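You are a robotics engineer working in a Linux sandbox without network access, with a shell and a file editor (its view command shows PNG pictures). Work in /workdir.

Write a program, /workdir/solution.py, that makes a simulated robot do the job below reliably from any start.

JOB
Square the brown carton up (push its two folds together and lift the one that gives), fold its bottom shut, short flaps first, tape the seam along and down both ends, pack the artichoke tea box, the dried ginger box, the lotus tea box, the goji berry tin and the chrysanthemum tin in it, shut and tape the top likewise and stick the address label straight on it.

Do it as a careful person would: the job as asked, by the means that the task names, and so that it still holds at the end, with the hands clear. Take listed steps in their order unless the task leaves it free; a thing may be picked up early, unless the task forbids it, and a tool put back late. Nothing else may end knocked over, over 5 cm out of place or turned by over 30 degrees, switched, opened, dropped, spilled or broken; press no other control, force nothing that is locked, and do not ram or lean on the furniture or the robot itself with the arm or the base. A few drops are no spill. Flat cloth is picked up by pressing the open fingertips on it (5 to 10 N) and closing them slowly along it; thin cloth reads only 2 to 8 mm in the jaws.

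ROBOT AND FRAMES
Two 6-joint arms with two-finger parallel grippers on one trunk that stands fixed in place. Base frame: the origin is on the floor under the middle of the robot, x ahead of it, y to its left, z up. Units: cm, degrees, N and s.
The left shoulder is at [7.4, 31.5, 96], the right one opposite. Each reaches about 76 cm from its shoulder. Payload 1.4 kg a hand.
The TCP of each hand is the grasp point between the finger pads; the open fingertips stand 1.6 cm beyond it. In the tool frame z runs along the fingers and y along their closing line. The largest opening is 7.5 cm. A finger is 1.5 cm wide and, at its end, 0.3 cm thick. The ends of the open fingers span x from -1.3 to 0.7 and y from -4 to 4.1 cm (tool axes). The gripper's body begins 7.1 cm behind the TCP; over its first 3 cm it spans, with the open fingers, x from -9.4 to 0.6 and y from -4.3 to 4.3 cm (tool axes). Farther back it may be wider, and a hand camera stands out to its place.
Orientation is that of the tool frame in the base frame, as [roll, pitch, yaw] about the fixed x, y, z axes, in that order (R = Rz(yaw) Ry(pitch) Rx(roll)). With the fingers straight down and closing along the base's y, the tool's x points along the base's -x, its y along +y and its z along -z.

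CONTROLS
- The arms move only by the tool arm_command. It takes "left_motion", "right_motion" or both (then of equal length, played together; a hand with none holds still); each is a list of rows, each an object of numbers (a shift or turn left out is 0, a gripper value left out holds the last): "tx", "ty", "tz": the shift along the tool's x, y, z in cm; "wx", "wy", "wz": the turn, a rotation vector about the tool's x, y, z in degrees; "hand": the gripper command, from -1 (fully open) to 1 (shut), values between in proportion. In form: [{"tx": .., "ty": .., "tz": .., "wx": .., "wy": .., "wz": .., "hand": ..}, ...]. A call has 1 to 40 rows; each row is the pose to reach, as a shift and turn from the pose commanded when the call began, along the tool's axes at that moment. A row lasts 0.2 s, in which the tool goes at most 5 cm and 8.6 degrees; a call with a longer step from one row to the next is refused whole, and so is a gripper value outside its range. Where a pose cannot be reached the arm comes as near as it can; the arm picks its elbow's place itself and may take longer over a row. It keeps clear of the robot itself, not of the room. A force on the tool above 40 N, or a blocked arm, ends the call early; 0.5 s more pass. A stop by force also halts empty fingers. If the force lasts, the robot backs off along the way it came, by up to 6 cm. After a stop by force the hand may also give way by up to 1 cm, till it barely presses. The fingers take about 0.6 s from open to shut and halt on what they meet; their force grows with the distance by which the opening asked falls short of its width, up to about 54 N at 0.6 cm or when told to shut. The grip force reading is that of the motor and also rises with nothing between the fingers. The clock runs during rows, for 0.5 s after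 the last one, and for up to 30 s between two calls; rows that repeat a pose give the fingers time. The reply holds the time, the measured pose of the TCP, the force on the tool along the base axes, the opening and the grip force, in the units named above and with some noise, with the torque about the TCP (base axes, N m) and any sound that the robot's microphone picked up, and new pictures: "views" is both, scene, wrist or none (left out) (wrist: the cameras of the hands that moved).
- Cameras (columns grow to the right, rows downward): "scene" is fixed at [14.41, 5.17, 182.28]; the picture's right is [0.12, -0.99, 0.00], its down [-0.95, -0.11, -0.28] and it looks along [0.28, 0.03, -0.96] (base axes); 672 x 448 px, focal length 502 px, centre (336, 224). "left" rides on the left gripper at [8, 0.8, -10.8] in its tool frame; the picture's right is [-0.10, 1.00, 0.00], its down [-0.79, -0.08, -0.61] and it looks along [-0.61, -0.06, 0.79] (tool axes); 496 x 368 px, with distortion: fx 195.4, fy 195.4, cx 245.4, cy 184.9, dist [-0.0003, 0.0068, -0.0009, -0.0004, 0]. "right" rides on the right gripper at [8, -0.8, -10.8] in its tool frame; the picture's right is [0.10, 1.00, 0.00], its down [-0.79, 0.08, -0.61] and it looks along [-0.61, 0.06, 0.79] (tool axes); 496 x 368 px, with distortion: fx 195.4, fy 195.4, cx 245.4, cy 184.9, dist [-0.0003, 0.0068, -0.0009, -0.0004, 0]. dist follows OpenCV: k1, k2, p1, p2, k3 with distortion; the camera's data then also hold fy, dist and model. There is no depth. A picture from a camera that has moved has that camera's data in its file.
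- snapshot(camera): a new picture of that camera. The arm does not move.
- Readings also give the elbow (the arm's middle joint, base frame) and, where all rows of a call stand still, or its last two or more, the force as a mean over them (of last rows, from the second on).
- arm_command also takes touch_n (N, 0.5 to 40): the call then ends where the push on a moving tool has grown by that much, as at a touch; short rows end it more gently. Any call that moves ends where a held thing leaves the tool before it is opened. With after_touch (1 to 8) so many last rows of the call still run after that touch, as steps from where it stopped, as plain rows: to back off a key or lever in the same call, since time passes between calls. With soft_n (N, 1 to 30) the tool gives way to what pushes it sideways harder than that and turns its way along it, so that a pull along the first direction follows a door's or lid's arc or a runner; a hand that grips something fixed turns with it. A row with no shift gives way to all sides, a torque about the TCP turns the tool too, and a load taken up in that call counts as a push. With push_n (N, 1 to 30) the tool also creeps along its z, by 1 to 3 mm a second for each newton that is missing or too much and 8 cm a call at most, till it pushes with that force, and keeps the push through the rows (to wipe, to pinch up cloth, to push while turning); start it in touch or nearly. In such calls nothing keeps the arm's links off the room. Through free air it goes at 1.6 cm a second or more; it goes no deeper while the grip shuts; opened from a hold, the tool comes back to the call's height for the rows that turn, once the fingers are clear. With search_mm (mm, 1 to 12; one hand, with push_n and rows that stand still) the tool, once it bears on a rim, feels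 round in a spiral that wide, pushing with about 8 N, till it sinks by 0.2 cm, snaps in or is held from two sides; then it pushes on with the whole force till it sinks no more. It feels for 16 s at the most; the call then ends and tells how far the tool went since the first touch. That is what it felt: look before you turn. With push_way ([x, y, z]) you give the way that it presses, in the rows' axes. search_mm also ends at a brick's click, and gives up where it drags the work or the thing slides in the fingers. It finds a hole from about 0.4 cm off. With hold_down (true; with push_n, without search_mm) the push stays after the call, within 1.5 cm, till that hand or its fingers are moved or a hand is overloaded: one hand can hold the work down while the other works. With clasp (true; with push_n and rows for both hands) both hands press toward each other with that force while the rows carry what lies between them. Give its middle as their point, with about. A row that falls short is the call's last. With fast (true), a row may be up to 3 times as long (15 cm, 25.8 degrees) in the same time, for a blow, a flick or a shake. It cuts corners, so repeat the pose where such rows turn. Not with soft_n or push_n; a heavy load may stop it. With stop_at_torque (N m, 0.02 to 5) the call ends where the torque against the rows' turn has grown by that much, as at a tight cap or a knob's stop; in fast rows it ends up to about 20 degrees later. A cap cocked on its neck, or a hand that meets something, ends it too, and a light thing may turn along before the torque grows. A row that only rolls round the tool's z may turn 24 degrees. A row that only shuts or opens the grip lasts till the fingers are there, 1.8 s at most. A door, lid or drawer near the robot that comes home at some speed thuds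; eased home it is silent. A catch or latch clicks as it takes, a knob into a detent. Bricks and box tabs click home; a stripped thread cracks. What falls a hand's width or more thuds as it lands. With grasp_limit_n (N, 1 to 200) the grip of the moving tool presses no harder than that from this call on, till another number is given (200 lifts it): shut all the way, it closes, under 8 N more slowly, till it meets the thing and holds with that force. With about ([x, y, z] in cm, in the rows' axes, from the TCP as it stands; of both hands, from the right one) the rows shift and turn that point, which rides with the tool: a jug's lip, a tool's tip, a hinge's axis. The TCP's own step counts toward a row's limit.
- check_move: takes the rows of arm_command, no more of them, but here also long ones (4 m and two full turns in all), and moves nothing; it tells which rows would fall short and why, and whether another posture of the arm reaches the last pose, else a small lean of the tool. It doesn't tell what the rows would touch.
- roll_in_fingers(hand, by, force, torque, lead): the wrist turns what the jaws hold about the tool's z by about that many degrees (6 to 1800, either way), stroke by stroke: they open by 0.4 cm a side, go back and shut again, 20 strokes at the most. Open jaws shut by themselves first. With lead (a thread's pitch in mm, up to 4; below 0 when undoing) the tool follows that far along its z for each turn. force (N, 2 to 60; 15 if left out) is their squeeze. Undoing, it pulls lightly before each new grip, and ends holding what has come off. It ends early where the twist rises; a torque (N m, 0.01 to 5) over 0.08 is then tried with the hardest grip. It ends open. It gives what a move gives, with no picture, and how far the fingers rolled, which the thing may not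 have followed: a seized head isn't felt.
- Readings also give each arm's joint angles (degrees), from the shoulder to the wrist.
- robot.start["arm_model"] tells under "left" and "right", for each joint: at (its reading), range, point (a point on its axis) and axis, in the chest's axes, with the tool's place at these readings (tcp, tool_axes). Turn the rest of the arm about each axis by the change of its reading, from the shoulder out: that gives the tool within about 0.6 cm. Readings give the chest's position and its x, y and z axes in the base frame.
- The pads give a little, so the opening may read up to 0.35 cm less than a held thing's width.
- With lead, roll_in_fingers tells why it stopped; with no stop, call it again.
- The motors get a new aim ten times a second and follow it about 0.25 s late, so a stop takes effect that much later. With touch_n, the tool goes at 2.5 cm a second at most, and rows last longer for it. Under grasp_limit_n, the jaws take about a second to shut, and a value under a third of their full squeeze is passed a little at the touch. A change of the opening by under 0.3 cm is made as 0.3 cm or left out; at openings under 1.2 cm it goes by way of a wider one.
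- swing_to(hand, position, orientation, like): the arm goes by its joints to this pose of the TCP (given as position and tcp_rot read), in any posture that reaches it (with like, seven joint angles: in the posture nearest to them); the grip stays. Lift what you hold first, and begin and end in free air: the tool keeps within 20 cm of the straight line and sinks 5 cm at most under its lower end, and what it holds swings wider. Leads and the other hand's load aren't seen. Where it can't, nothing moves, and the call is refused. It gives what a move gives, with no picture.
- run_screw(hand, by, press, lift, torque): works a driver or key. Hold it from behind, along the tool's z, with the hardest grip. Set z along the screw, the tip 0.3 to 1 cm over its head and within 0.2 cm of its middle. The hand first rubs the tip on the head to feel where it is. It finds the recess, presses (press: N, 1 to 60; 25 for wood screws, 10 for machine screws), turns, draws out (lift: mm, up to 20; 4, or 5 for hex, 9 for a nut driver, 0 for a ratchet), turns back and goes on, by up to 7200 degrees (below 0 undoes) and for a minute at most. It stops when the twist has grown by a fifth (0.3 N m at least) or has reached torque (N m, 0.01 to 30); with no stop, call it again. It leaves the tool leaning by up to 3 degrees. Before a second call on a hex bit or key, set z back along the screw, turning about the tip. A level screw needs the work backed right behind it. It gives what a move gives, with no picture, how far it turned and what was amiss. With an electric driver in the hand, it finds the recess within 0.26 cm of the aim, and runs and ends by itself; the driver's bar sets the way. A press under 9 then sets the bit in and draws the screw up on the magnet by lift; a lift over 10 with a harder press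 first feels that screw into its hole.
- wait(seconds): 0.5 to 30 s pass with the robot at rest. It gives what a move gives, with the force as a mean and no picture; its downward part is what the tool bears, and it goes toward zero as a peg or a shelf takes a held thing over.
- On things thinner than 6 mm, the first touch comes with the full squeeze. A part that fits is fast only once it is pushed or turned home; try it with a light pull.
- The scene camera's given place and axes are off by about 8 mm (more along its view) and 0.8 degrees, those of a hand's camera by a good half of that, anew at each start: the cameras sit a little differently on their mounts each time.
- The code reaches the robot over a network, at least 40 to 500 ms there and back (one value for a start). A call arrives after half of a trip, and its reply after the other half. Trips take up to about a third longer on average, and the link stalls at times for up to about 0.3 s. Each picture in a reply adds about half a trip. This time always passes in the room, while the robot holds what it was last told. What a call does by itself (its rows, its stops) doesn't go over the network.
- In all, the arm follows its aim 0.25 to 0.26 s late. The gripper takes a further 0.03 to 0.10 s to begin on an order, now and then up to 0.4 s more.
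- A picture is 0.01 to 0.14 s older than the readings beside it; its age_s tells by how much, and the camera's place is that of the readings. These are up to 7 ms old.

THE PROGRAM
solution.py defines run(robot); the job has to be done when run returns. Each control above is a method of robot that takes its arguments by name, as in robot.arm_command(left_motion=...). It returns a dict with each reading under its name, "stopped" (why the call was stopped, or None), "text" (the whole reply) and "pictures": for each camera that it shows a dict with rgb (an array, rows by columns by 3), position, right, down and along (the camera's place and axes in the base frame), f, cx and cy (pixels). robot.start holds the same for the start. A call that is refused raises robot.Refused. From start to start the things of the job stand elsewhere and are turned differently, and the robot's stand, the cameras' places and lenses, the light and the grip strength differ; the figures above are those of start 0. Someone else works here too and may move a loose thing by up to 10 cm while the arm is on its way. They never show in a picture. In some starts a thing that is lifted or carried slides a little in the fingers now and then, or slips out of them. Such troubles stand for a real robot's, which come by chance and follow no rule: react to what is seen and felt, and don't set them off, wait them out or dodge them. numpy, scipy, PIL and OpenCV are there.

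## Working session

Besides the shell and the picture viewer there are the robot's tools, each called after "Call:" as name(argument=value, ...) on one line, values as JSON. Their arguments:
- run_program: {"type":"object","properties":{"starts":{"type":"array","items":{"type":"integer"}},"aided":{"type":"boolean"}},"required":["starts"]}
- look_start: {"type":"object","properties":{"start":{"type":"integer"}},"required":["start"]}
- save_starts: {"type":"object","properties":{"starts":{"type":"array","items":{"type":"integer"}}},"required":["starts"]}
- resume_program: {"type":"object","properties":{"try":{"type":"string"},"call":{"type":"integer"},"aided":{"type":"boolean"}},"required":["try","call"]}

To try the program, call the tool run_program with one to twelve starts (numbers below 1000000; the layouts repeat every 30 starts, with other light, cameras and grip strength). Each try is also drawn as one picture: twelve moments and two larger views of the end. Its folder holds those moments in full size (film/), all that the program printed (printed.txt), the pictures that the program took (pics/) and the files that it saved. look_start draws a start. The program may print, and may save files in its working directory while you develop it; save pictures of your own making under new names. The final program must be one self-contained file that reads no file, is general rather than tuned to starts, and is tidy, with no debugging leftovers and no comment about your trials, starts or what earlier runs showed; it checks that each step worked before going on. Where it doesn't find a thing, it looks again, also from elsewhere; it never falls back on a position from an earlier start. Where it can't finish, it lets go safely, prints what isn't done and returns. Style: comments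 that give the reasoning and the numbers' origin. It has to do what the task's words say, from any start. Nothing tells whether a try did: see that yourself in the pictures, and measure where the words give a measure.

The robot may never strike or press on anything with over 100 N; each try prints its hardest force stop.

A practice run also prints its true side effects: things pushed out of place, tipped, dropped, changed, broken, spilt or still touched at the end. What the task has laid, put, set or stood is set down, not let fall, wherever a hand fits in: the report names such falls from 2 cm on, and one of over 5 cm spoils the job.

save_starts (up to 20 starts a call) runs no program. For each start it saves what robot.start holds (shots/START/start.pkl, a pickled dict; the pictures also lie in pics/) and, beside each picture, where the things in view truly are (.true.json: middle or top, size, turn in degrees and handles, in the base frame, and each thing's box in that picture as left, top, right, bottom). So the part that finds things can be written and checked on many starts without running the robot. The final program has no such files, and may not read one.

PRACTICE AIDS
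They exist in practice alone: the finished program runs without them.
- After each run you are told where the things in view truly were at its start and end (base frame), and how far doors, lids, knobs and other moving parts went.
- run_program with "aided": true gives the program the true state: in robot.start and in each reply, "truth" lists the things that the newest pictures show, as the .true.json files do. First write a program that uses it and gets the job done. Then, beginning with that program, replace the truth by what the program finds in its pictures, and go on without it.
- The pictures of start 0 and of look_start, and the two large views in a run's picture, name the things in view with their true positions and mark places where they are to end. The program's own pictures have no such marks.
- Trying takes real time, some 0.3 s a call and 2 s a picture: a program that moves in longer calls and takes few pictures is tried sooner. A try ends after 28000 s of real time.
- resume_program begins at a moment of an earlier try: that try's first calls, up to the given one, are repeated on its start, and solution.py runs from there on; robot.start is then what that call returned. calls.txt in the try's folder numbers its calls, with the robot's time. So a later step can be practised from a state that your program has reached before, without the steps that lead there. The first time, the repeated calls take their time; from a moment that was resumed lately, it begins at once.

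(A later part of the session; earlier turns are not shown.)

```bash
cd /workdir; cat src/d_things.py src/f_poses.py src/z_dev.py
```

```text
# ---------------------------------------------------------------- the things (sizes in cm)

TABLE = 74.0
LONG, WIDE, HIGH, FLAP, CARD = 22.0, 15.0, 10.1, 7.6, 0.35  # the carton: inside length and width, walls, flaps, card
SPRUNG = 52  # degrees that a folded long flap keeps when it is let go
FLAT = 2  # degrees between the walls of the flat carton
OUT = dict(near=-X, left=Y, far=X, right=-Y)  # its walls, as it stands before the robot
ENDS = dict(upper=1, lower=-1)


def spot(x, y, yaw):
    return Pose([x, y, TABLE], turn(yaw * Z))


def yaw_of(pose):
    return heading(pose.R[:, 0])


def hinge(wall):
    """Where a flap turns, seen from the middle of the rim. The short flaps lie one card lower."""
    return OUT[wall] * (WIDE + CARD) / 2 if wall in ('near', 'far') else OUT[wall] * (LONG + CARD) / 2 - CARD * Z


def on_flap(wall, angle, along, off=0):
    """A point so far along a flap that is folded in by an angle, and so far off its middle plane."""
    return hinge(wall) + along * (Z * cos(angle) - OUT[wall] * sin(angle)) + off * flap_normal(wall, angle)


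def flap_normal(wall, angle):
    return OUT[wall] * cos(angle) + Z * sin(angle)


class Carton:
    """The carton as twelve plates. Its own axes: x across, y along the seam, z to the upper end.
    While it lies, that end points at the robot and the far wall is on top."""

    def __init__(self, place, lying=True, shear=FLAT):
        self.place, self.lying, self.shear = place, lying, shear
        self.flaps = {(end, wall): 0.0 for end in ENDS for wall in OUT}

    def copy(self, **changes):
        twin = Carton(self.place, self.lying, self.shear)
        twin.flaps = dict(self.flaps)
        vars(twin).update(changes)
        return twin

    @property
    def shut(self):
        """With one end folded shut it cannot shear."""
        return 90 in self.flaps.values()

    @property
    def pose(self):
        if self.lying:
            return self.place @ Pose((CARD + WIDE / 2 * sin(self.shear)) * Z, turn(-90 * Y))
        return self.place + (HIGH / 2 + (CARD / 2 if self.flaps['lower', 'near'] else FLAP)) * Z

    @property
    def rim(self):
        return self.pose @ Pose(HIGH / 2 * Z)

    @property
    def floor(self):
        """Under the middle of the wall that it lies on."""
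        return self.place @ Pose(WIDE / 2 * cos(self.shear) * Y)

    def set_flaps(self, angle, *walls):
        self.flaps.update({('upper', wall): angle for wall in walls})

    def turn_over(self):
        """Name its parts anew once it lies with the other end toward the robot."""
        mirror = dict(near='far', far='near', left='left', right='right')
        self.flaps = {(end, wall): self.flaps['lower' if end == 'upper' else 'upper', mirror[wall]] for end, wall in self.flaps}
        self.lying = True

    def plates(self):
        """Each wall and flap as a block whose x is its outward normal."""
        slant = vec(sin(self.shear), -cos(self.shear), 0)
        plates, pose = {}, self.pose
        for wall, out in OUT.items():
            if wall in ('near', 'far'):
                normal, middle, size, width = out, out[0] * slant * WIDE / 2, (CARD, LONG, HIGH), LONG
            else:
                normal, middle, size, width = out[1] * np.cross(Z, slant), out * LONG / 2, (CARD, WIDE, HIGH - 2 * CARD), WIDE - 2 * CARD
            own = pose @ Pose(middle + normal * CARD / 2, np.column_stack([normal, np.cross(Z, normal), Z]))
            plates[wall] = Block(own, size)
            for end, sign in ENDS.items():
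                fold = Pose(sign * size[2] / 2 * Z, turn(-sign * self.flaps[end, wall] * Y))
                plates[end, wall] = Block(own @ fold @ Pose(sign * FLAP / 2 * Z), (CARD, width, FLAP))
        return plates

    def as_seen(self):
        """The same with one lid for the flaps of an end that is shut, as its seam hardly shows."""
        plates = self.plates()
        for end, sign in ENDS.items():
            if all(self.flaps[end, wall] == 90 for wall in OUT):
                plates = {key: plate for key, plate in plates.items() if key[0] != end}
                plates[end] = Block(self.pose @ Pose(sign * HIGH / 2 * Z), (WIDE + 2 * CARD, LONG + CARD, CARD))
        return plates

    def points(self):
        """Points all over it, as balls of no size."""
        grid = np.array([(0, a, b) for a in np.linspace(-1, 1, 5) for b in (-1, 1)])
        return np.vstack([np.c_[plate.pose @ (grid * plate.half), np.zeros(len(grid))] for plate in self.plates().values()])


# The tape gun's axes: from the middle of its roller, x away from the handle, y toward the roll, z along the roller.
ROLLER_R, GUN_HALF = 1.25, 2.9
GUN_BLOCKS = [((-10.5, 5.9, 0), (10.6, 10.6, 5.8)), ((-2.1, 0.9, 0), (6.8, 4.4, 5.8)), ((-23, 3.1, 0), (13, 2.4, 3))]
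GUN_BALLS = np.vstack([beads((0, 0, -1.6), (0, 0, 1.6), ROLLER_R, 2), beads((-3, 1, -1.2), (-3, 1, 1.2), 1.7, 2),
                       beads((-17, 3.1, 0), (-28.5, 3.1, 0), 1.6, 5),
                       [(-10.4 + 2.4 * cos(a), 6 + 2.4 * sin(a), 0, 3) for a in range(0, 360, 60)]])
GUN_WEIGHT, GUN_BALANCE = 4.9, vec(-15.5, 3.8, 0)

BOX, TIN = vec(7.8, 4.6, 4.0), vec(5.3, 5.3, 4.0)
GOODS = {'artichoke tea box': BOX, 'dried ginger box': BOX, 'lotus tea box': BOX, 'goji berry tin': TIN, 'chrysanthemum tin': TIN}
GRIPPED = {'tape gun': 2.2, 'address label': 0, **{name: size[1] for name, size in GOODS.items()}}  # the opening that holds each
BOARD_TOP = TABLE + 0.8  # the goods stand on a cutting board

# The label's axes: from its middle, x along it into the feeder.
LABEL = vec(11.4, 7.6, 0.04)
LABEL_TOP = TABLE + 7.5
FEEDER, FEEDER_PLACE = vec(10.7, 11.9, 7.3), Pose([2.95, 0, -3.85])

# The table's axes start at its near left corner, and the instruction board's under the middle of its foot.
TABLE_OUTLINE = [(0, 0), (0, -84.4), (32.3, -105.2), (59.8, -105.2), (59.8, 0)]
BOARD, BOARD_LEAN = vec(0.3, 42.2, 30.4), Pose(R=turn(29 * Y)) @ Pose(15.2 * Z)

# What to keep clear of, as (pose, size) in each thing's axes. With the table go the ornament on it and the water cooler beside it.
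BLOCKS = {'table': [(Pose([50, -15, 3]), (18, 20, 8)), (Pose([49, -12, 6]), (11, 12, 12)), (Pose([50, 20, 6]), (45, 34, 90))],
          'instruction board': [(BOARD_LEAN, BOARD + 1)],
          'tape gun': [(Pose(middle), size) for middle, size in GUN_BLOCKS],
          'label feeder': [(Pose(-0.4 * X), FEEDER + [1, 0, 0.4])],
          'address label': [(Pose(), LABEL + 0.4 * Z)],
          **{name: [(Pose(), size)] for name, size in GOODS.items()}}
ROBOT = [Block(Pose([4.5, 0, 87]), (24, 84, 5)), Block(Pose([0, 0, 120]), (8, 8, 70))]  # its base plate and camera mast


class World:
    """Where everything was last seen or put."""

    def __init__(self):
        self.carton = None
        self.places = {}  # of the other things, by name
        self.holder = {}  # the hand that holds a thing; its place is then in that tool's frame

    def room(self, without=()):
        """What stands on and around the table, but for the carton."""
        return ROBOT + [Block(place @ pose, size) for name, place in self.places.items()
                        if name not in without and name not in self.holder for pose, size in BLOCKS[name]]

    def table(self):
        return Block(self.places['table'] @ Pose([30, -52, -2]), (60, 104, 4))

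    def obstacles(self):
        if not self.carton:  # nothing is known yet, but nothing on the table is higher than this
            return ROBOT + [Block(Pose([60, 0, TABLE]), (80, 130, 16))]
        return self.room() + [self.table()] + list(self.carton.plates().values())

    def from_edge(self, points):
        """How far points lie inside the table's near edge and its cut right corner."""
        x, y, _ = np.moveaxis(self.places['table'].inv() @ points[..., :3], -1, 0)
        return np.minimum(x, (y + 84) * cos(32) + x * sin(32))


# ---------------------------------------------------------------- how the hands stand for each piece of work
# Each pose is given in the axes of what is worked on. The leans are those that keep the joints
# off their ends and the hand's body and camera off the flaps.

def tips(point, R, force=(0, 0, 0), at=None):
    return tip_at(vec(*point), R).pushing(force, at)


def dragging(floor, side, up=0):
    """A fingertip on the flat carton, near each end of its upper layer. Far out the hand has to
    point ahead; near the robot its camera would then meet the base plate."""
    pitch = np.interp(floor.p[0], [35, 45], [0, 15])
    if side == 'left':
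        return floor @ tips((2.5, 7, 0.85 + up), tool(0, pitch, -15))
    return floor @ tips((2.5, -19, 1.2 + up), tool(20, pitch, 15))


LEFT_FOLD, RIGHT_FOLD = vec(0, 11.26, 0.15), vec(0, -26.8, 0.4)  # fingertips against the flat carton's folds
SPACER = 1.45  # with this opening and the outer finger on the table, the inner one meets the right fold halfway up


def at_left_fold(point, push=0, down=0):
    return tips(point, tool(0, 8, -21), (0, -push, -down))


def at_right_fold(point, shear=FLAT, push=0, down=0, pitch=12):
    """The right fold swings about the far end of its wall."""
    return tips(point + WIDE * vec(0, cos(FLAT) - cos(shear), sin(shear) - sin(FLAT)), tool(0, pitch, 24), (0, push, -down))


def lifting(tilt, flap, along=4.5, hand=None, reach=0):
    """The right hand on the flap of the lying carton's upper wall, seen from the edge that the
    carton stands up about. The flap points at the robot (0) or up (90)."""
    hand = flap if hand is None else hand
    point = turn(tilt * Y) @ vec(-reach, 0, WIDE + 1.5 * CARD) + along * vec(-cos(flap), 0, sin(flap))
    return tips(point, frame(vec(cos(hand), 0, -sin(hand)) * cos(30) + Y * sin(30), -vec(sin(hand), 0, cos(hand))))


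def hanging(reach):
    """How the carton is lifted clear: the tilt at which the hand is right over the edge, and how far beyond the edge's
    final place that should be. Once clear it swings to 75 degrees, which takes the edge back toward the robot."""
    return math.degrees(math.atan2(reach, WIDE + 1.5 * CARD)), 0.75 * (WIDE * sin(75) - reach * cos(75))


def folding_short(side, angle, force=0, off=0):
    """A shut hand pushing a short flap (rim axes). Deeper in, it pushes nearer the hinge."""
    lean = 21 - angle / 11
    R = turn(-lean * X) @ tool(0, 33) if side == 'left' else turn(lean * X) @ tool(90, 20)
    along = max(4.6, 5.8 - 0.65 * (angle / 90) ** 2)
    return tips(on_flap(side, angle, along, 0.5 + off), R, -force * flap_normal(side, angle))


def holding_short(up=0, force=0):
    """The open left hand leans so that one fingertip presses the right flap down and the flank
    of the other the left flap. That spans 9.8 cm, and the gap between the flaps is 7.2."""
    R = turn(-25 * X) @ tool(0, 32)
    return Pose(vec(3.2, -5, up - 0.4) - R @ vec(0, -4.05, 1.6), R).pushing(-force * Z)


BOTH = 3.2  # the opening with which one hand holds both long flaps


def rolling(wall, angle, back=0, force=(0, 0, 0), hand=None, opening=CARD):
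    """A hand that pinches a flap and turns with it, so that nothing shoves the carton: the left one for the
    short flaps, the right one from the end for the long flaps (low for the near one, to pass the end of the
    far one). If it turns less than the flap (hand), it is open and only its outer finger bears on the flap."""
    hand = angle if hand is None else hand
    if wall in ('near', 'far'):
        upright, along = tool(90, 66 if wall == 'near' else 55), -(8 + back / 2) * Y
    else:
        upright, along = tool(0, 33), (1 - back / 2) * X
    face = on_flap(wall, angle, 5.7 + back, CARD / 2 + 0.3 * sin(angle - hand))
    return tips(face - opening / 2 * flap_normal(wall, hand) + along, turn(hand * np.cross(OUT[wall], Z)) @ upright, force)


def pressing(wall, angle=90, force=0):
    return rolling(wall, angle, 0, -force * flap_normal(wall, angle), 0, BOTH)


def holding_near(up=0, force=0):
    return tips((-2.2, 3, 0.45 + up), tool(0, 50), -force * Z)


def bracing(up=0, force=0):
    """The shut right hand steadies the carton from the far side of the seam, spun so that its wedge points away from the gun."""
    return tips((6.3, -9.5, 0.35 + up), tool(129, 74, 0, 75), -force * Z)


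GUN_GRIP = Pose([-18.5, 3.1, -1], frame([sin(10), 0, -cos(10)], -Y))  # the left hand in the gun's axes


def gun_over(y, z, lean):
    """The gun with its roller over the seam (rim axes); it lays tape toward +y, and the handle leans that way."""
    along = -Z * cos(lean) - Y * sin(lean)
    return Pose([0, y, z], np.column_stack([along, np.cross(-X, along), -X]))


TOP, END = CARD / 2 + ROLLER_R, LONG / 2 + CARD + ROLLER_R  # the roller's middle on the top and on an end wall
TAIL = -5.5  # how far the tape goes down each end, as on the instruction board
# The roller's way as (y, z, lean, push along y, push down, speed). It rounds both corners a little wide, since a roller
# caught on a corner shoves the carton. It lays no tape with the handle leaning far back from the wall's normal,
# and an upright gun brings its roll near the right elbow.
TAPE_RIGHT = [(-LONG / 2, TOP + 2.5, 12, 0, 0, 16), (-END - 1.7, TOP + 1, 6, 0, 0, 10), (-END - 1.7, -1, 0, 0, 0, 12),
              (-END - 1.7, TAIL + 1, -8, 0, 0, 12), (-END, TAIL + 1, -8, 0, 0, 3), (-END, TAIL + 1, -8, 4, 0, 4), (-END, -0.8, -8, 4, 0, 4),
              (-END, TOP + 1.2, 2, 0, 0, 5), (0.3 - LONG / 2, TOP + 1, 6, 0, 0, 6), (0.6 - LONG / 2, TOP, 6, 0, 5, 5)]
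TAPE_TOP = [(-5, TOP, 10, 1, 5, 5), (2, TOP, 20, 1, 5, 6), (5, TOP, 32, 1, 5, 8), (8, TOP, 46, 0.5, 5, 8)]
LEAN, PUSH = 86, 5
TAPE_LEFT = [(10.4, TOP, 56, 0, 4, 8), (END + 0.9, TOP, 68, 0, 0, 8), (END + 0.9, -1, LEAN - 6, 0, 0, 8), (END, -1.2, LEAN - 2, -PUSH, 0, 4),
             (END, TAIL, LEAN, -PUSH, 1, 4), (END, TAIL - 0.2, LEAN, -PUSH, 1, 0.5), (END + 2.5, TAIL, LEAN, 0, 0, 8), (END + 3, 7, 45, 0, 0, 16)]


def aloft(hand):
    """Held level, the gun bends the wrist by 8 degrees, and at the end of a call the robot may take
    that for a blocked arm. So in free air the hand dips (rim axes), which shortens the gun's lever by a third."""
    return Pose(hand.p - [6, 0, 3], turn(35 * Y) @ hand.R)


CLASPS = dict(left=(1, 38, 25, 45), right=(-1, 40, 60, 120))


def clasping(side, force=0, off=0):
    """A fingertip against an end wall, seen from the point midway between the hands. The rest
    of the hand stays beyond the wall's plane, so that the carton can turn past it."""
    sign, lean, swing, spin = CLASPS[side]
    back = vec(-cos(swing), 0, sin(swing))
    R = frame(-sign * Y * sin(lean) - back * cos(lean), np.cross(back, Y)) @ turn(spin * Z)
    return tips(sign * (LONG / 2 + CARD + 0.3 + off) * Y, R, -sign * force * Y)


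# The clasp lies this far from the far wall and over the table: level with the carton's centre of
# gravity and 4.5 cm on this side of it, so that the lifted carton tips away by its own weight.
CLASP_BACK, CLASP_UP = 12.4, 11.6


def laying_down(start, end):
    """The point between the hands while they lift the standing carton, tip it and let it down on its far wall."""
    first = start @ Pose([WIDE / 2 + CARD - CLASP_BACK, 0, CLASP_UP])
    foot = end @ Pose(-(HIGH / 2 + FLAP) * X)
    arc = [foot @ Pose(turn(tilt * Y) @ vec(-CLASP_BACK, 0, CLASP_UP) + up * Z, turn(hands * Y))
           for tilt, hands, up in ((35, 42, 2.4), (45, 44, 0.6), (55, 44, 0), (67, 44, 0), (79, 44, 0), (90, 44, 0))]
    middle = first.toward(arc[0], 0.4)
    return [first, first + 1.5 * Z, middle + (arc[0].p[2] - 1.5 - middle.p[2]) * Z] + arc


FLOOR = 1.5 * CARD - HIGH  # of the upright carton, below its rim
# Places in the carton as (x, y, pitch), in two rows. The hand is 20 cm long in a 22 cm opening,
# so it reaches the ends pitched, with its camera toward the middle.
SLOTS = {'box': [(3.5, 6, 35), (3.5, -6, 35), (-3.5, 6.4, 35)], 'tin': [(-3.5, -0.3, 0), (-3.5, -7.2, 37)]}
GRIP_UP = 0.8  # the TCP over the middle of a thing
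PAD = 0.6  # the middle of an upright finger's pad lies this far beside the TCP
OVER_FLAPS = HIGH + FLAP + 1


def packing(slot, up=0):
    """The hand comes down in the middle. Below, it leans so that its outer finger runs along the wall
    and the wrist's motor keeps off the far flap."""
    x, y, pitch = slot
    share = np.interp(up, [5, 11], [1, 0])
    lean = share * (12 if x > 0 else -8) + np.interp(up, [11, OVER_FLAPS], [0, 14])
    return Pose([share * x, y, FLOOR + BOX[2] / 2 + GRIP_UP + 0.3 + up], turn(-lean * Y) @ tool(90 * np.sign(y), pitch))


# The right hand's ways to pinch the label, in the label's axes, the most level first. It overhangs the feeder's peel plate by 2.4 cm.
PINCHED = 1.5
LABEL_GRIPS = [tip_at(vec(PINCHED - LABEL[0] / 2, 0, 0.2), tool(yaw, pitch, 0, 90)) for pitch in (66, 58, 50) for yaw in (0, 12, -12, 24, -24)]
LABEL_PLACE = Pose([3.1, 0, CARD / 2], turn(90 * Z))  # beside the seam and along it (rim axes), as on the instruction board


def tilted(grip, pitch):
    """The same grip with the fingers turned to another pitch about the pinch."""
    pinch = Pose((PINCHED - LABEL[0] / 2) * X)
    return pinch @ Pose(R=turn((math.degrees(math.acos(-grip.R[2, 2])) - pitch) * Y)) @ pinch.inv() @ grip


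def labelling(grip, up):
    """The hand that holds the label's near end so far over its place, while the far end lies there."""
    free = LABEL[0] - PINCHED
    return LABEL_PLACE @ (tilted(grip, 64) + (free - math.sqrt(free ** 2 - min(up, 4) ** 2), 0, 0.5 + up))


def smoothing(along, across, up=0, force=0):
    """The shut left hand on the label."""
    return tips(LABEL_PLACE @ vec(along, across, 0.3 + up), tool(0, 30, -12), -force * Z)


def pack_state(job):
    a, w, e = job.arms, job.world, job.eyes
    def plain(v):
        if isinstance(v, Pose): return ('Pose', v.p, v.R, v.push)
        if isinstance(v, Carton): return ('Carton', {k: plain(x) for k, x in vars(v).items()})
        if isinstance(v, dict): return {k: plain(x) for k, x in v.items()}
        if isinstance(v, list): return [plain(x) for x in v]
        return v
    d = dict(T=DEV['T'], model={k: DEV['start'][k] for k in ('arm_model', 'chest position')},
             arms={k: getattr(a, k) for k in ('aim', 'goal', 'fault', 'adrift', 'load', 'held', 'read', 'reply')}, world=vars(w),
             eyes={k: getattr(e, k) for k in ('casts', 'mount', 'skew', 'slots', 'cov', 'postures')},
             job={k: v for k, v in vars(job).items() if k not in ('arms', 'world', 'eyes')})
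    d['arms']['reply'] = {k: v for k, v in a.reply.items() if k not in ('pictures', 'truth')}
    return dict(n=DEV['n'], blob=base64.b64encode(zlib.compress(pickle.dumps(plain(d)))).decode())
def open_state(s):
    def rich(v):
        if isinstance(v, tuple) and v and isinstance(v[0], str) and v[0] == 'Pose': p = Pose(v[1], v[2]); p.push = v[3]; return p
        if isinstance(v, tuple) and v and isinstance(v[0], str) and v[0] == 'Carton': c = Carton(None); vars(c).update(rich(v[1])); return c
        if isinstance(v, dict): return {k: rich(x) for k, x in v.items()}
        if isinstance(v, list): return [rich(x) for x in v]
        return v
    return dict(rich(pickle.loads(zlib.decompress(base64.b64decode(s['blob'])))), n=s['n'])
class Resumed:
    def __init__(s, robot, d): s._r = robot; s.start = dict(d['arms']['reply'], **d['model'])
    def __getattr__(s, k): return getattr(s._r, k)
def resumed_job(robot, d):
    robot = Resumed(robot, d); init = Eyes.__init__
    Eyes.__init__ = lambda s, robot, arms, world: vars(s).update(robot=robot, arms=arms, world=world, views=[], seen={}, left_out=set())
    job = Job(robot); Eyes.__init__ = init
    for k in ('arms', 'world', 'eyes'): vars(getattr(job, k)).update(d[k])
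    vars(job).update(d['job']); DEV.update(n=d['n'], T=d['T'], start=robot.start)
    return job
def run(robot):
    R = min(RESUME, key=lambda r: abs(r['clock'] - robot.start['clock']) + norm(vec(*r['right']) - robot.start['right_position'])) if robot.start['clock'] > 1 else None
    if R: job = resumed_job(robot, open_state(R['state'])); note('resumed', R['run'], 'clock %.1f, was %.1f' % (robot.start['clock'], R['clock']))
    else: DEV['start'] = robot.start; job = Job(robot)
    if fake(robot): robot.job = job
    t0 = time.process_time()
    try:
        for k, (name, step) in enumerate(job.steps()):
            if R and k < R['step']: continue
            if k >= globals().get('STOP', 99): break
            job.arms.wait(0.5); r = job.arms.reply
            dump(step=k, name=name, clock=r['clock'], right=r['right_position'], state=pack_state(job))
            note('== %d %s: call %d, clock %.0f, cpu %.1f' % (k, name, DEV['n'], r['clock'], time.process_time() - t0)); job.attempt(step)
        job.arms.wait(0.5); r = job.arms.reply
        dump(step=k if k >= globals().get('STOP', 99) else k + 1, name='end', clock=r['clock'], right=r['right_position'], state=pack_state(job))
        note('== end: call %d, clock %.0f, cpu %.1f' % (DEV['n'], job.arms.reply['clock'], time.process_time() - t0))
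    except Trouble as e:
        note('GAVE UP', e, 'clock %.0f' % job.arms.reply['clock'])
        if fake(robot): raise
    except Exception:
        import traceback; note(traceback.format_exc()[-1500:])
        if fake(robot): raise
```

```bash
cd /workdir; sed -n 1,420p src/g_job.py
```

```text
# ---------------------------------------------------------------- the job

REST = dict(left=Pose([27, 36, 102], tool(-35, 25)), right=Pose([27, -36, 102], tool(35, 25)))
LOOKOUTS = [REST] + [dict(left=Pose([x, y, z], tool(-yaw, pitch)), right=Pose([x, -y, z], tool(yaw, pitch)))
                     for x, y, z, yaw, pitch in ((27, 47, 99, 35, 15), (38, 26, 103, 10, 28))]
SHUT = dict(left=0, right=0)
ATTEMPTS = 5


class Job:
    """Each step starts from what was last seen, so that it can be taken up again after a mishap."""

    def __init__(self, robot):
        self.world = World()
        self.arms = Arms(robot, self.world.obstacles)
        self.eyes = Eyes(robot, self.arms, self.world)
        self.homes = {}  # where each thing was picked up
        self.packed, self.label_grip = [], None
        self.maybe = []  # the other states that the carton may be in if a step goes wrong
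        self.flaps_held = self.taped = False

    @property
    def carton(self):
        return self.world.carton

    def steps(self):
        return [('finding the things', self.survey),
                ('squaring the carton', self.square),
                ('standing it bottom up', self.stand_bottom_up),
                ('folding the bottom shut', self.fold_shut),
                ('taping the bottom', self.tape),
                ('laying it on its side', self.lay_down),
                ('standing it upright', self.stand_upright),
                ('packing', self.pack),
                ('folding the top shut', self.fold_shut),
                ('taping the top', self.tape),
                ('sticking the label on', self.stick_label),
                ('smoothing the label', self.smooth_label)]

    def attempt(self, step):
        for tries in range(ATTEMPTS):
            try:
                if tries:
                    self.let_go(keep=['address label'])  # it would cling to the fingers
                    self.take_stock()
                step()
                self.maybe = []
                return
            except Trouble as trouble:
                note('TROUBLE', trouble); film(self)  #D
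                if tries == ATTEMPTS - 1:
                    raise

    # ------------------------------------------------------------ looking

    def survey(self):
        for poses in LOOKOUTS:
            self.arms.travel(SHUT, **poses)
            before = self.eyes.save()
            missing = self.eyes.survey()
            note('missing', missing)  #D
            if not missing:
                for name in ('carton', *LOOSE): show_look(self, name)  #D
                return
            self.eyes.restore(before)
        raise Trouble('cannot find the ' + ', '.join(missing))

    def take_stock(self):
        if self.carton:
            for poses in LOOKOUTS:
                self.arms.travel(SHUT, **poses)
                found = self.eyes.look_at_carton(others=self.maybe, scan=() if self.carton.lying or self.taped else OUT, within=18)
                show_look(self, 'carton')  #D
                if found:
                    return
            raise Trouble('cannot find the carton')

    def see(self, **doubts):
        found = self.eyes.look_at_carton(**doubts)
        show_look(self, 'carton')  #D
        if not found:
            raise Trouble('the carton is not as expected')

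    def approach(self, opening=None, scan=(), **goals):
        """Go to poses near the carton and look at it from there."""
        place = self.carton.place
        self.arms.travel(opening, **goals)
        self.see(scan=scan)
        far, round_ = place.gap(self.carton.place)
        if far > 3 or round_ > 12:
            raise Trouble('the carton has moved')

    def reach_for(self, name, side, opening, choose_grip, back):
        """Bring the open fingers round a thing, again if it has been moved meanwhile. Gives the grip, in the thing's axes."""
        arms, places = self.arms, self.world.places
        for _ in range(5):
            grip = choose_grip()
            arms.travel({side: opening}, **{side: places[name] @ (grip + back)})
            if self.stays(name, side, grip, 2):
                place = places[name]
                arms.try_move(**{side: [place @ (grip + back / 2), place @ grip]}, speed=7, rest=1)
                show(self, 'round', name)  #D
                if arms.tip(side)[2] < (place @ grip @ TIP)[2] + 1.5 and self.stays(name, side, grip, 1.5):
                    return grip
                arms.try_move(**{side: place @ (grip + back)}, speed=10)
            if not self.eyes.sure(name):
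                self.seek(name)
        raise Trouble('the %s does not stay in place' % name)

    def stays(self, name, side, grip, within):
        before = self.world.places[name]
        found = self.eyes.look_at(name, 'scene', side)
        show_look(self, name)  #D
        after = self.world.places[name]
        return found and norm(after @ grip.p - before @ grip.p) < within and before.gap(after)[1] < 12

    def seek(self, name):
        """A good may also have fallen into the carton."""
        for poses in LOOKOUTS + [dict(left=self.carton.rim @ packing(slot, OVER_FLAPS)) for slot in SLOTS['box'][:2] if name in GOODS]:
            self.arms.travel(**poses)
            found = self.eyes.look_at(name, *CAMERAS, within=100)
            show_look(self, name)  #D
            if found and self.in_carton(name):
                raise Trouble('the %s has fallen into the carton' % name)
            if found:
                return
        raise Trouble('cannot find the ' + name)

    def viewpoint(self, side, point, normal):
        """A comfortable pose from which a hand's camera looks squarely at a point, past its fingers."""
        arms, mount = self.arms, self.eyes.mount[side]
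        poses, merits = [], []
        for _ in range(500):
            way = unit(normal + 0.5 * Z + arms.dice.normal(0, 0.4, 3))
            eye = point + arms.dice.uniform(17, 28) * way
            R = tool(heading(point - eye) + arms.dice.uniform(-45, 45), arms.dice.uniform(0, 55), arms.dice.uniform(-15, 15))
            pose = Pose(eye - R @ mount.p, R)
            across, down, ahead = (pose @ mount).inv() @ point
            if abs(across) < 0.9 * ahead and -0.65 * ahead < down < 0.5 * abs(across) - 0.2 * ahead:
                poses.append(pose)
                merits.append(way @ normal - pose.gap(arms.goal[side])[0] / 150)
        eases = arms.ease(side, poses, self.world.obstacles(), hand_balls(arms.width(side)))
        note('place view ease %.1f' % eases[int(np.argmax(np.minimum(eases, 3) + merits))])  #D
        return poses[int(np.argmax(np.minimum(eases, 3) + merits))]

    # ------------------------------------------------------------ holding and letting go

    def hold(self, name, side, grip, balls):
        place, home = self.world.places[name], self.homes.get(name)
        if not home or home.gap(place)[0] > 3:
            self.homes[name] = place
        self.world.places[name], self.world.holder[name] = grip.inv(), side
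        self.eyes.doubt(name, SLIDE, anew=True)
        self.arms.held[side] = np.c_[grip.inv() @ balls[:, :3], balls[:, 3]]

    def release(self, name, place):
        side = self.world.holder.pop(name)
        self.world.places[name] = place
        self.eyes.doubt(name, on_table(1, 8 * (name not in TINS)), anew=True)
        self.arms.load[side], self.arms.held[side] = None, np.zeros((0, 4))

    def check_held(self, name):
        if self.arms.width(self.world.holder[name]) < GRIPPED[name] - 1:
            self.release(name, self.homes[name])
            raise Trouble('the %s has slipped out' % name)

    def put_back(self, name):
        arms, side = self.arms, self.world.holder[name]
        home = self.homes[name] @ self.world.places[name].inv()
        arms.travel(**{side: home + 8 * Z})
        arms.try_move(**{side: [home + 2.5 * Z, home]}, speed=7)
        self.release(name, self.homes[name])
        arms.try_move(**{side: home}, speed=4)
        arms.grip(side, min(GRIPPED[name] + 2.6, 7.5), grasp_limit_n=200)
        arms.try_move(**{side: home + 9 * Z}, speed=12)
        self.eyes.look_at(name, 'scene', side)
        show_look(self, name)  #D

    def let_go(self, keep=()):
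        """Draw both hands back from whatever they touch, and put back what they hold."""
        arms, holder = self.arms, self.world.holder
        self.flaps_held = False
        if self.carton and not self.taped:  # folded flaps spring back by two fifths, and the long ones hold the short ones down
            pinned = self.flap('near') > 36
            for wall in OUT:
                rest = SPRUNG if wall in ('near', 'far') else 90 if pinned else 66
                self.carton.set_flaps(min(self.flap(wall), rest), wall)
        for side in SIDES:
            pose = arms.pose(side)
            if side not in holder.values() and 0.1 < arms.width(side) < 1:
                arms.try_move(**{side: pose}, opening={side: 2}, rest=2)
            if pose.gap(REST[side])[0] > 5:
                pose = pose @ Pose(-3.5 * Z * (side not in holder.values()))
                arms.try_move(**{side: [pose + 0.5 * Z, pose + 6 * Z]}, speed=8)
        for name in sorted(set(holder) - set(keep)):
            self.check_held(name)
            self.put_back(name)
        arms.travel(SHUT, **REST)

    # ------------------------------------------------------------ where to work

    def ease(self, hands, shapes=(), hold=(), without=()):
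        """How comfortable each of some plans is, in cm: the least gap between the room and the hands'
        poses, the carton's shapes or (on the table) the points in hold. hands: (side, balls, poses of each plan)."""
        blocks = self.world.room(without)
        eases = [self.arms.ease(side, [p for plan in plans for p in plan], blocks, balls).reshape(len(plans), -1).min(1)
                 for side, balls, plans in hands]
        if len(shapes):
            eases += [block.gap(np.array(shapes)) for block in blocks]
        if len(hold):
            eases.append(self.world.from_edge(np.array(hold)).min(1))
        return np.min(eases, axis=0)

    def best_place(self, ease, guess, spread=(3, 3, 5), pull=0.03):
        """A random search, ever finer, for a place that is comfortable (3 cm is plenty) and near the guess."""
        guess = best = vec(*guess.p[:2], yaw_of(guess))
        for scale, count in ((2, 100), (1, 40), (0.6, 30), (0.35, 30), (0.2, 20)):
            tries = np.vstack([best, best + self.arms.dice.normal(0, scale, (count, 3)) * spread])
            eases = np.minimum(ease([spot(*t) for t in tries]), 3)
            pick = np.argmax(eases - pull * np.linalg.norm((tries - guess) * [1, 1, 0.4], axis=1))
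            best = tries[pick]
        note('place', f1(best), 'ease %.1f' % eases[pick])  #D
        return spot(*best), eases[pick]

    def ease_at(self, places, hands, shape, hold=(), without=()):
        """The same for work whose poses, shape and footing are given in the axes of its place."""
        return self.ease([(side, balls, [[place @ p for p in poses] for place in places]) for side, balls, poses in hands],
                         [np.c_[place @ shape[:, :3], shape[:, 3]] for place in places],
                         [place @ np.array(hold) for place in places] if len(hold) else (), without)

    # ------------------------------------------------------------ squaring

    def ease_to_square(self, floors):
        return np.max([self.ease_to_push(floors, pitch) for pitch in (12, 26)], axis=0)

    def ease_to_push(self, floors, pitch):
        right = [at_right_fold(RIGHT_FOLD - Y * (shear == FLAT), shear, pitch=pitch) for shear in (FLAT, 20, 45, 90)]
        hands = [('left', hand_balls(0), [at_left_fold(LEFT_FOLD + Y)]), ('right', hand_balls(SPACER), right)]
        shape = Carton(Pose(-WIDE / 2 * Y)).points()
        return self.ease_at(floors, hands, shape, [LEFT_FOLD - 2 * X, RIGHT_FOLD - 2 * X])

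    def ease_to_overbend(self, floors):
        edge = Pose((HIGH / 2 + FLAP) * X)
        hands = [('left', hand_balls(0), [at_left_fold(LEFT_FOLD + Y)]),
                 ('right', hand_balls(SPACER), [at_right_fold(RIGHT_FOLD, shear) for shear in (90, 135)]),
                 ('right', hand_balls(5), [edge @ lifting(0, 0, along, 30, HIGH + FLAP) for along in (4.3, 10.5)])]
        shape = np.vstack([Carton(Pose(-WIDE / 2 * cos(shear) * Y), shear=shear).points() for shear in (90, 135)])
        return self.ease_at(floors, hands, shape, [LEFT_FOLD - 4 * X, -LEFT_FOLD - 4 * X])

    def square(self):
        for force in (17, 22, 27):
            if self.carton.shear < 8:
                self.drag_into_place()
            if abs(self.carton.shear - 90) > 12:
                self.push_folds(force)
            if abs(self.carton.shear - 90) < 12:
                return
        raise Trouble('the carton does not stay square')

    def drag_into_place(self):
        """The hands need room beside both folds."""
        arms = self.arms
        goal, best = self.best_place(self.ease_to_square, self.carton.floor.toward(spot(41, -1, 0), 0.5))
        for _ in range(4):
            floor = self.carton.floor
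            if self.ease_to_square([floor])[0] > min(0.6 * best, best - 0.3, 1.5):
                return
            self.approach(SHUT, **{s: dragging(floor, s, 7) for s in SIDES})
            floor = self.carton.floor
            way = self.drag_way(floor, goal)
            arms.try_move(**{s: [dragging(floor, s, 2), dragging(floor, s, -0.6)] for s in SIDES}, speed=10)
            pressed = {s: [dragging(floor, s).pushing(-4.5 * Z)] for s in SIDES}
            for place in way:
                for s in SIDES:
                    pose = dragging(place, s)
                    slide = pose.p - pressed[s][-1].p
                    pressed[s].append(pose.pushing(2.4 * slide / max(norm(slide), 0.3) - 4.5 * Z))
            arms.try_move(**pressed, speed=8, spin=15)
            arms.move(**{s: [Pose(arms.pose(s).p, arms.goal[s].R) + up * Z for up in (0, 7)] for s in SIDES})
            self.carton.place = goal @ Pose(-WIDE / 2 * Y)
            self.see()

    def drag_way(self, start, goal):
        """Straight, or round a corner if the flat carton would brush something."""
        shape, ways = Carton(Pose(-WIDE / 2 * Y)).points(), []
        for along_x, along_y, turned in ((0.5, 0.5, 0.5), (1, 0, 0), (1, 0, 1), (0, 1, 0), (0, 1, 1), (0, 0, 1)):
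            via = Pose(start.p + (goal.p - start.p) * [along_x, along_y, 0], start.toward(goal, turned).R)
            ways.append([start.toward(via, 0.5), via, via.toward(goal, 0.5), goal])
        eases = [min(self.ease_at(way, [], shape).min(), 1.5) for way in ways]
        return ways[int(np.argmax(eases))]

    def push_folds(self, force):
        """Push the folds together and lift the right one; then bend the walls past square, as they spring back."""
        arms, floor, start = self.arms, self.carton.floor, self.carton.shear if self.carton.shear > 8 else FLAT
        pitch = max((12, 19, 26), key=lambda pitch: min(self.ease_to_push([floor], pitch)[0], 2))
        note('pitch', pitch, '%.1f' % self.ease_to_push([floor], pitch)[0])  #D

        def both(left, right, shear, push, down=0):
            return dict(left=floor @ at_left_fold(left, push, 2), right=floor @ at_right_fold(right, shear, push, down, pitch))

        def beside(left, right, *ups):
            return dict(left=[floor @ at_left_fold(left + Y + up * Z) for up in ups],
                        right=[floor @ at_right_fold(right - Y + up * Z, start, pitch=pitch) for up in ups])

        def tips_at():
            return [floor.inv() @ arms.tip(side) for side in SIDES]

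        def back_off():
            arms.move(**beside(left, right, 0.5, 7), speed=10)
            self.see(others=self.maybe)

        left, right = LEFT_FOLD, RIGHT_FOLD
        self.approach(dict(left=0, right=SPACER), **{s: poses[0] for s, poses in beside(left, right, 6).items()})
        floor = self.carton.floor
        self.maybe = [Carton(floor @ Pose(-WIDE / 2 * cos(shear) * Y), shear=shear) for shear in (FLAT, 15, 30, 50, 70, 90)]
        if start == FLAT:  # the folds are 3 mm thin, so the fingertips take their height from the table
            arms.try_move(**beside(left, right, 2, -0.9), speed=4)
            left, right = (vec(*fold[:2], tip[2]) for fold, tip in zip((left, right), tips_at()))
            show(self, 'landed', f1(left), f1(right))  #D
            if left[2] > LEFT_FOLD[2] + 0.7 or right[2] > RIGHT_FOLD[2] + 0.8 + 0.7 * sin(pitch):
                return back_off()
            arms.try_move(**both(left, right, FLAT, 3, 2), speed=5)
            arms.try_move(**both(left, right, FLAT, 6), speed=5)
            left, right = tips_at()
            show(self, 'touch', f1(left), f1(right))  #D
            for shear, push in ((10, 10), (11, force), (20, 0.7 * force), (35, 8)):
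                arms.try_move(**both(left, right, shear, push, push * sin(shear) / 2.5), speed=6, rest=2 if shear < 20 else 0)
                nearer = norm(left - right) - norm(np.subtract(*tips_at()))
                show(self, 'th%d' % shear, 'span %.2f' % nearer)  #D
                if nearer > 3:  # a finger has slipped over its fold
                    break
            if not 0.9 < nearer < 3:  # the folds come 1.7 cm nearer if it has opened this far
                arms.try_move(**both(left, right, FLAT, 2), speed=8)
                return back_off()
        else:
            arms.try_move(**beside(left, right, 2, 0), speed=4)
            arms.try_move(**both(left, right, start, 3), speed=4)
        rising = [both(left, right, *stage) for stage in ((35, 8, 1.8), (55, 5.6, 3.6), (75, 4.8, 4.2), (90, 4.5, 4.6)) if stage[0] >= min(start, 90)]
        arms.try_move(**{s: [poses[s] for poses in rising] for s in SIDES}, speed=8)
        self.overbend(floor, left, right)

    def overbend(self, floor, left, right):
        """With a fingertip at each fold of the squared carton; left and right are where they met the flat one."""
        arms = self.arms
        floor, _ = self.best_place(self.ease_to_overbend, floor)
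        arms.try_move(left=floor @ at_left_fold(left, 5.5, 1), right=floor @ at_right_fold(right, 90, 3.5, 4.6), speed=6, spin=10)
        show(self, 'shift')  #D

        def leaning(shear, onward, inward):
            return floor @ at_right_fold(right, shear, onward * sin(shear) + inward * cos(shear), inward * sin(shear) - onward * cos(shear))

        # From here the right hand's own weight on the wall keeps the carton from sliding.
        arms.try_move(left=floor @ at_left_fold(left, 2, 1), right=leaning(100, 2.5, 7), speed=6)
        arms.move(left=[floor @ at_left_fold(left + [0, 1, 1]), floor @ at_left_fold(left + [0, 4, 9])], speed=12)
        self.world.carton = Carton(floor @ Pose(-WIDE / 2 * cos(100) * Y), shear=100)
        arms.travel(left=REST['left'])
        arms.try_move(right=[leaning(shear, 2.5, inward) for shear, inward in ((112, 5), (125, 4), (135, 3.5))], speed=8)
        show(self, 'over')  #D
        arms.wait(8)  # the creases give a little more with time
        arms.move(right=[floor @ at_right_fold(right, shear, 0, down) for shear, down in ((125, 3), (112, 2), (100, 1.5), (90, 1))]
                  + [floor @ at_right_fold(right + [0, -4, 4], 90)], speed=8)
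        self.world.carton = Carton(floor, shear=90)
        self.see(others=self.maybe)

    # ------------------------------------------------------------ turning the carton

    def ease_to_work(self, places, upright):
        """For all that is done to the standing carton."""
        carton = Carton(Pose(), lying=False, shear=90)
        carton.flaps['lower', 'near'] = 90 * upright
        rim, shut, gun = carton.rim, hand_balls(0), np.vstack([hand_balls(2.2), np.c_[GUN_GRIP.inv() @ GUN_BALLS[:, :3], GUN_BALLS[:, 3]]])
        edge = rim.inv() @ Pose(-(WIDE / 2 + CARD) * X)
        over, ahead = hanging(rim.p[2])
        stood = [edge @ lifting(90, 87, along, reach=rim.p[2]) + X for along in (4.5, 9.5)] + [edge @ lifting(over, 87, reach=rim.p[2]) + (ahead, 0, 3)]
        taping = [gun_over(*station[:3]) @ GUN_GRIP for station in (TAPE_RIGHT[1], TAPE_RIGHT[3], TAPE_LEFT[2], *TAPE_LEFT[-3:-1])]
        hands = [('left', shut, [folding_short('left', 0, off=2), holding_short(9.5), holding_near(), rolling('left', 40), rolling('right', 0, 4)]),
                 ('right', shut, [folding_short('right', 0, off=2), rolling('near', 0, 4), rolling('near', 60), rolling('far', 0, 4), rolling('far', 60),
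                                  pressing('near'), pressing('far'), bracing(3)] + stood)]
        if upright:
            hands.append(('left', shut, [packing(slot, up) for slot in SLOTS['box'] + SLOTS['tin'] for up in (0, 5, OVER_FLAPS)]))
        else:
            hands += [(s, shut, [rim.inv() @ laying_down(Pose(), Pose())[0] @ clasping(s, off=2)]) for s in SIDES]
        swept = np.vstack([carton.points(), beads((-10.5, -11, 3), (-10.5, 11, 3), 0, 5), beads((10, -11, 10), (10, 11, 10), 0, 5)])  # as it swings
        corners = [(-8.5, -4, 0), (0, -12, 0), (8.5, -12, 0)]  # the nearest corner may stand over the table's edge
        with_gun = self.ease_at(places, [('left', gun, [rim @ p for p in taping])], swept, without=['tape gun', *(GOODS if upright else ())])
        others = self.ease_at(places, [(s, b, [rim @ p for p in poses]) for s, b, poses in hands], swept, corners)
        bodies = [self.arms.chain[s].body(self.arms.chain[s].solve([place @ rim @ pose for place in places]), balls)
                  for s, balls, pose in (('left', gun, taping[0]), ('right', shut, bracing()))]
        return np.min([with_gun, others, gap_between(*bodies) - 3], axis=0)  # the gun's roll comes near the right elbow

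    def stand_bottom_up(self):
        self.stand_up(False)

    def stand_upright(self):
        self.stand_up(True)

    def stand_up(self, upright):
        """Lift the lying carton by its upper flap till it hangs, and set it down on its far end."""
        if not self.carton.lying:
            return
        if abs(self.carton.shear - 90) > 12:
            self.square()
        arms = self.arms
        place, _ = self.best_place(lambda places: self.ease_to_work(places, upright), spot(42, 1, -38), (2, 2, 4))
        beyond = HIGH / 2 + (CARD / 2 if upright else FLAP)
        reach = beyond + HIGH / 2
        self.approach(dict(right=5), left=REST['left'], right=self.carton.place @ Pose(beyond * X) @ lifting(0, 0, 10.5, 30, reach) + 2 * Z)
        self.maybe = [self.carton.copy(), self.carton.copy(place=place @ Pose(-(WIDE / 2 + beyond) * X)), self.carton.copy(place=place, lying=False)]
        start, end = self.carton.place @ Pose(beyond * X), place @ Pose(-(WIDE / 2 + CARD - 0.6) * X)
        arms.move(right=start @ lifting(0, 0, 4.3, 30, reach), speed=8)
        arms.move(right=start @ lifting(0, 15, 4.3, 30, reach), opening=dict(right=2), speed=8)
        arms.move(right=start @ lifting(0, 30, reach=reach), opening=dict(right=0), rest=3)
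        show(self, 'pinch')  #D
        if not 0.1 < arms.width('right') < 0.8:
            raise Trouble('the flap is not between the fingers')
        over, ahead = hanging(reach)
        arms.try_move(right=[start.toward(end @ Pose((ahead - 3) * X), share) @ lifting(over * share, 30 + 57 * share, reach=reach) for share in (0.33, 0.66, 1)]
                      + [end @ (lifting(over, 87, reach=reach) + (ahead, 0, 2.7))], speed=10, rest=3)
```

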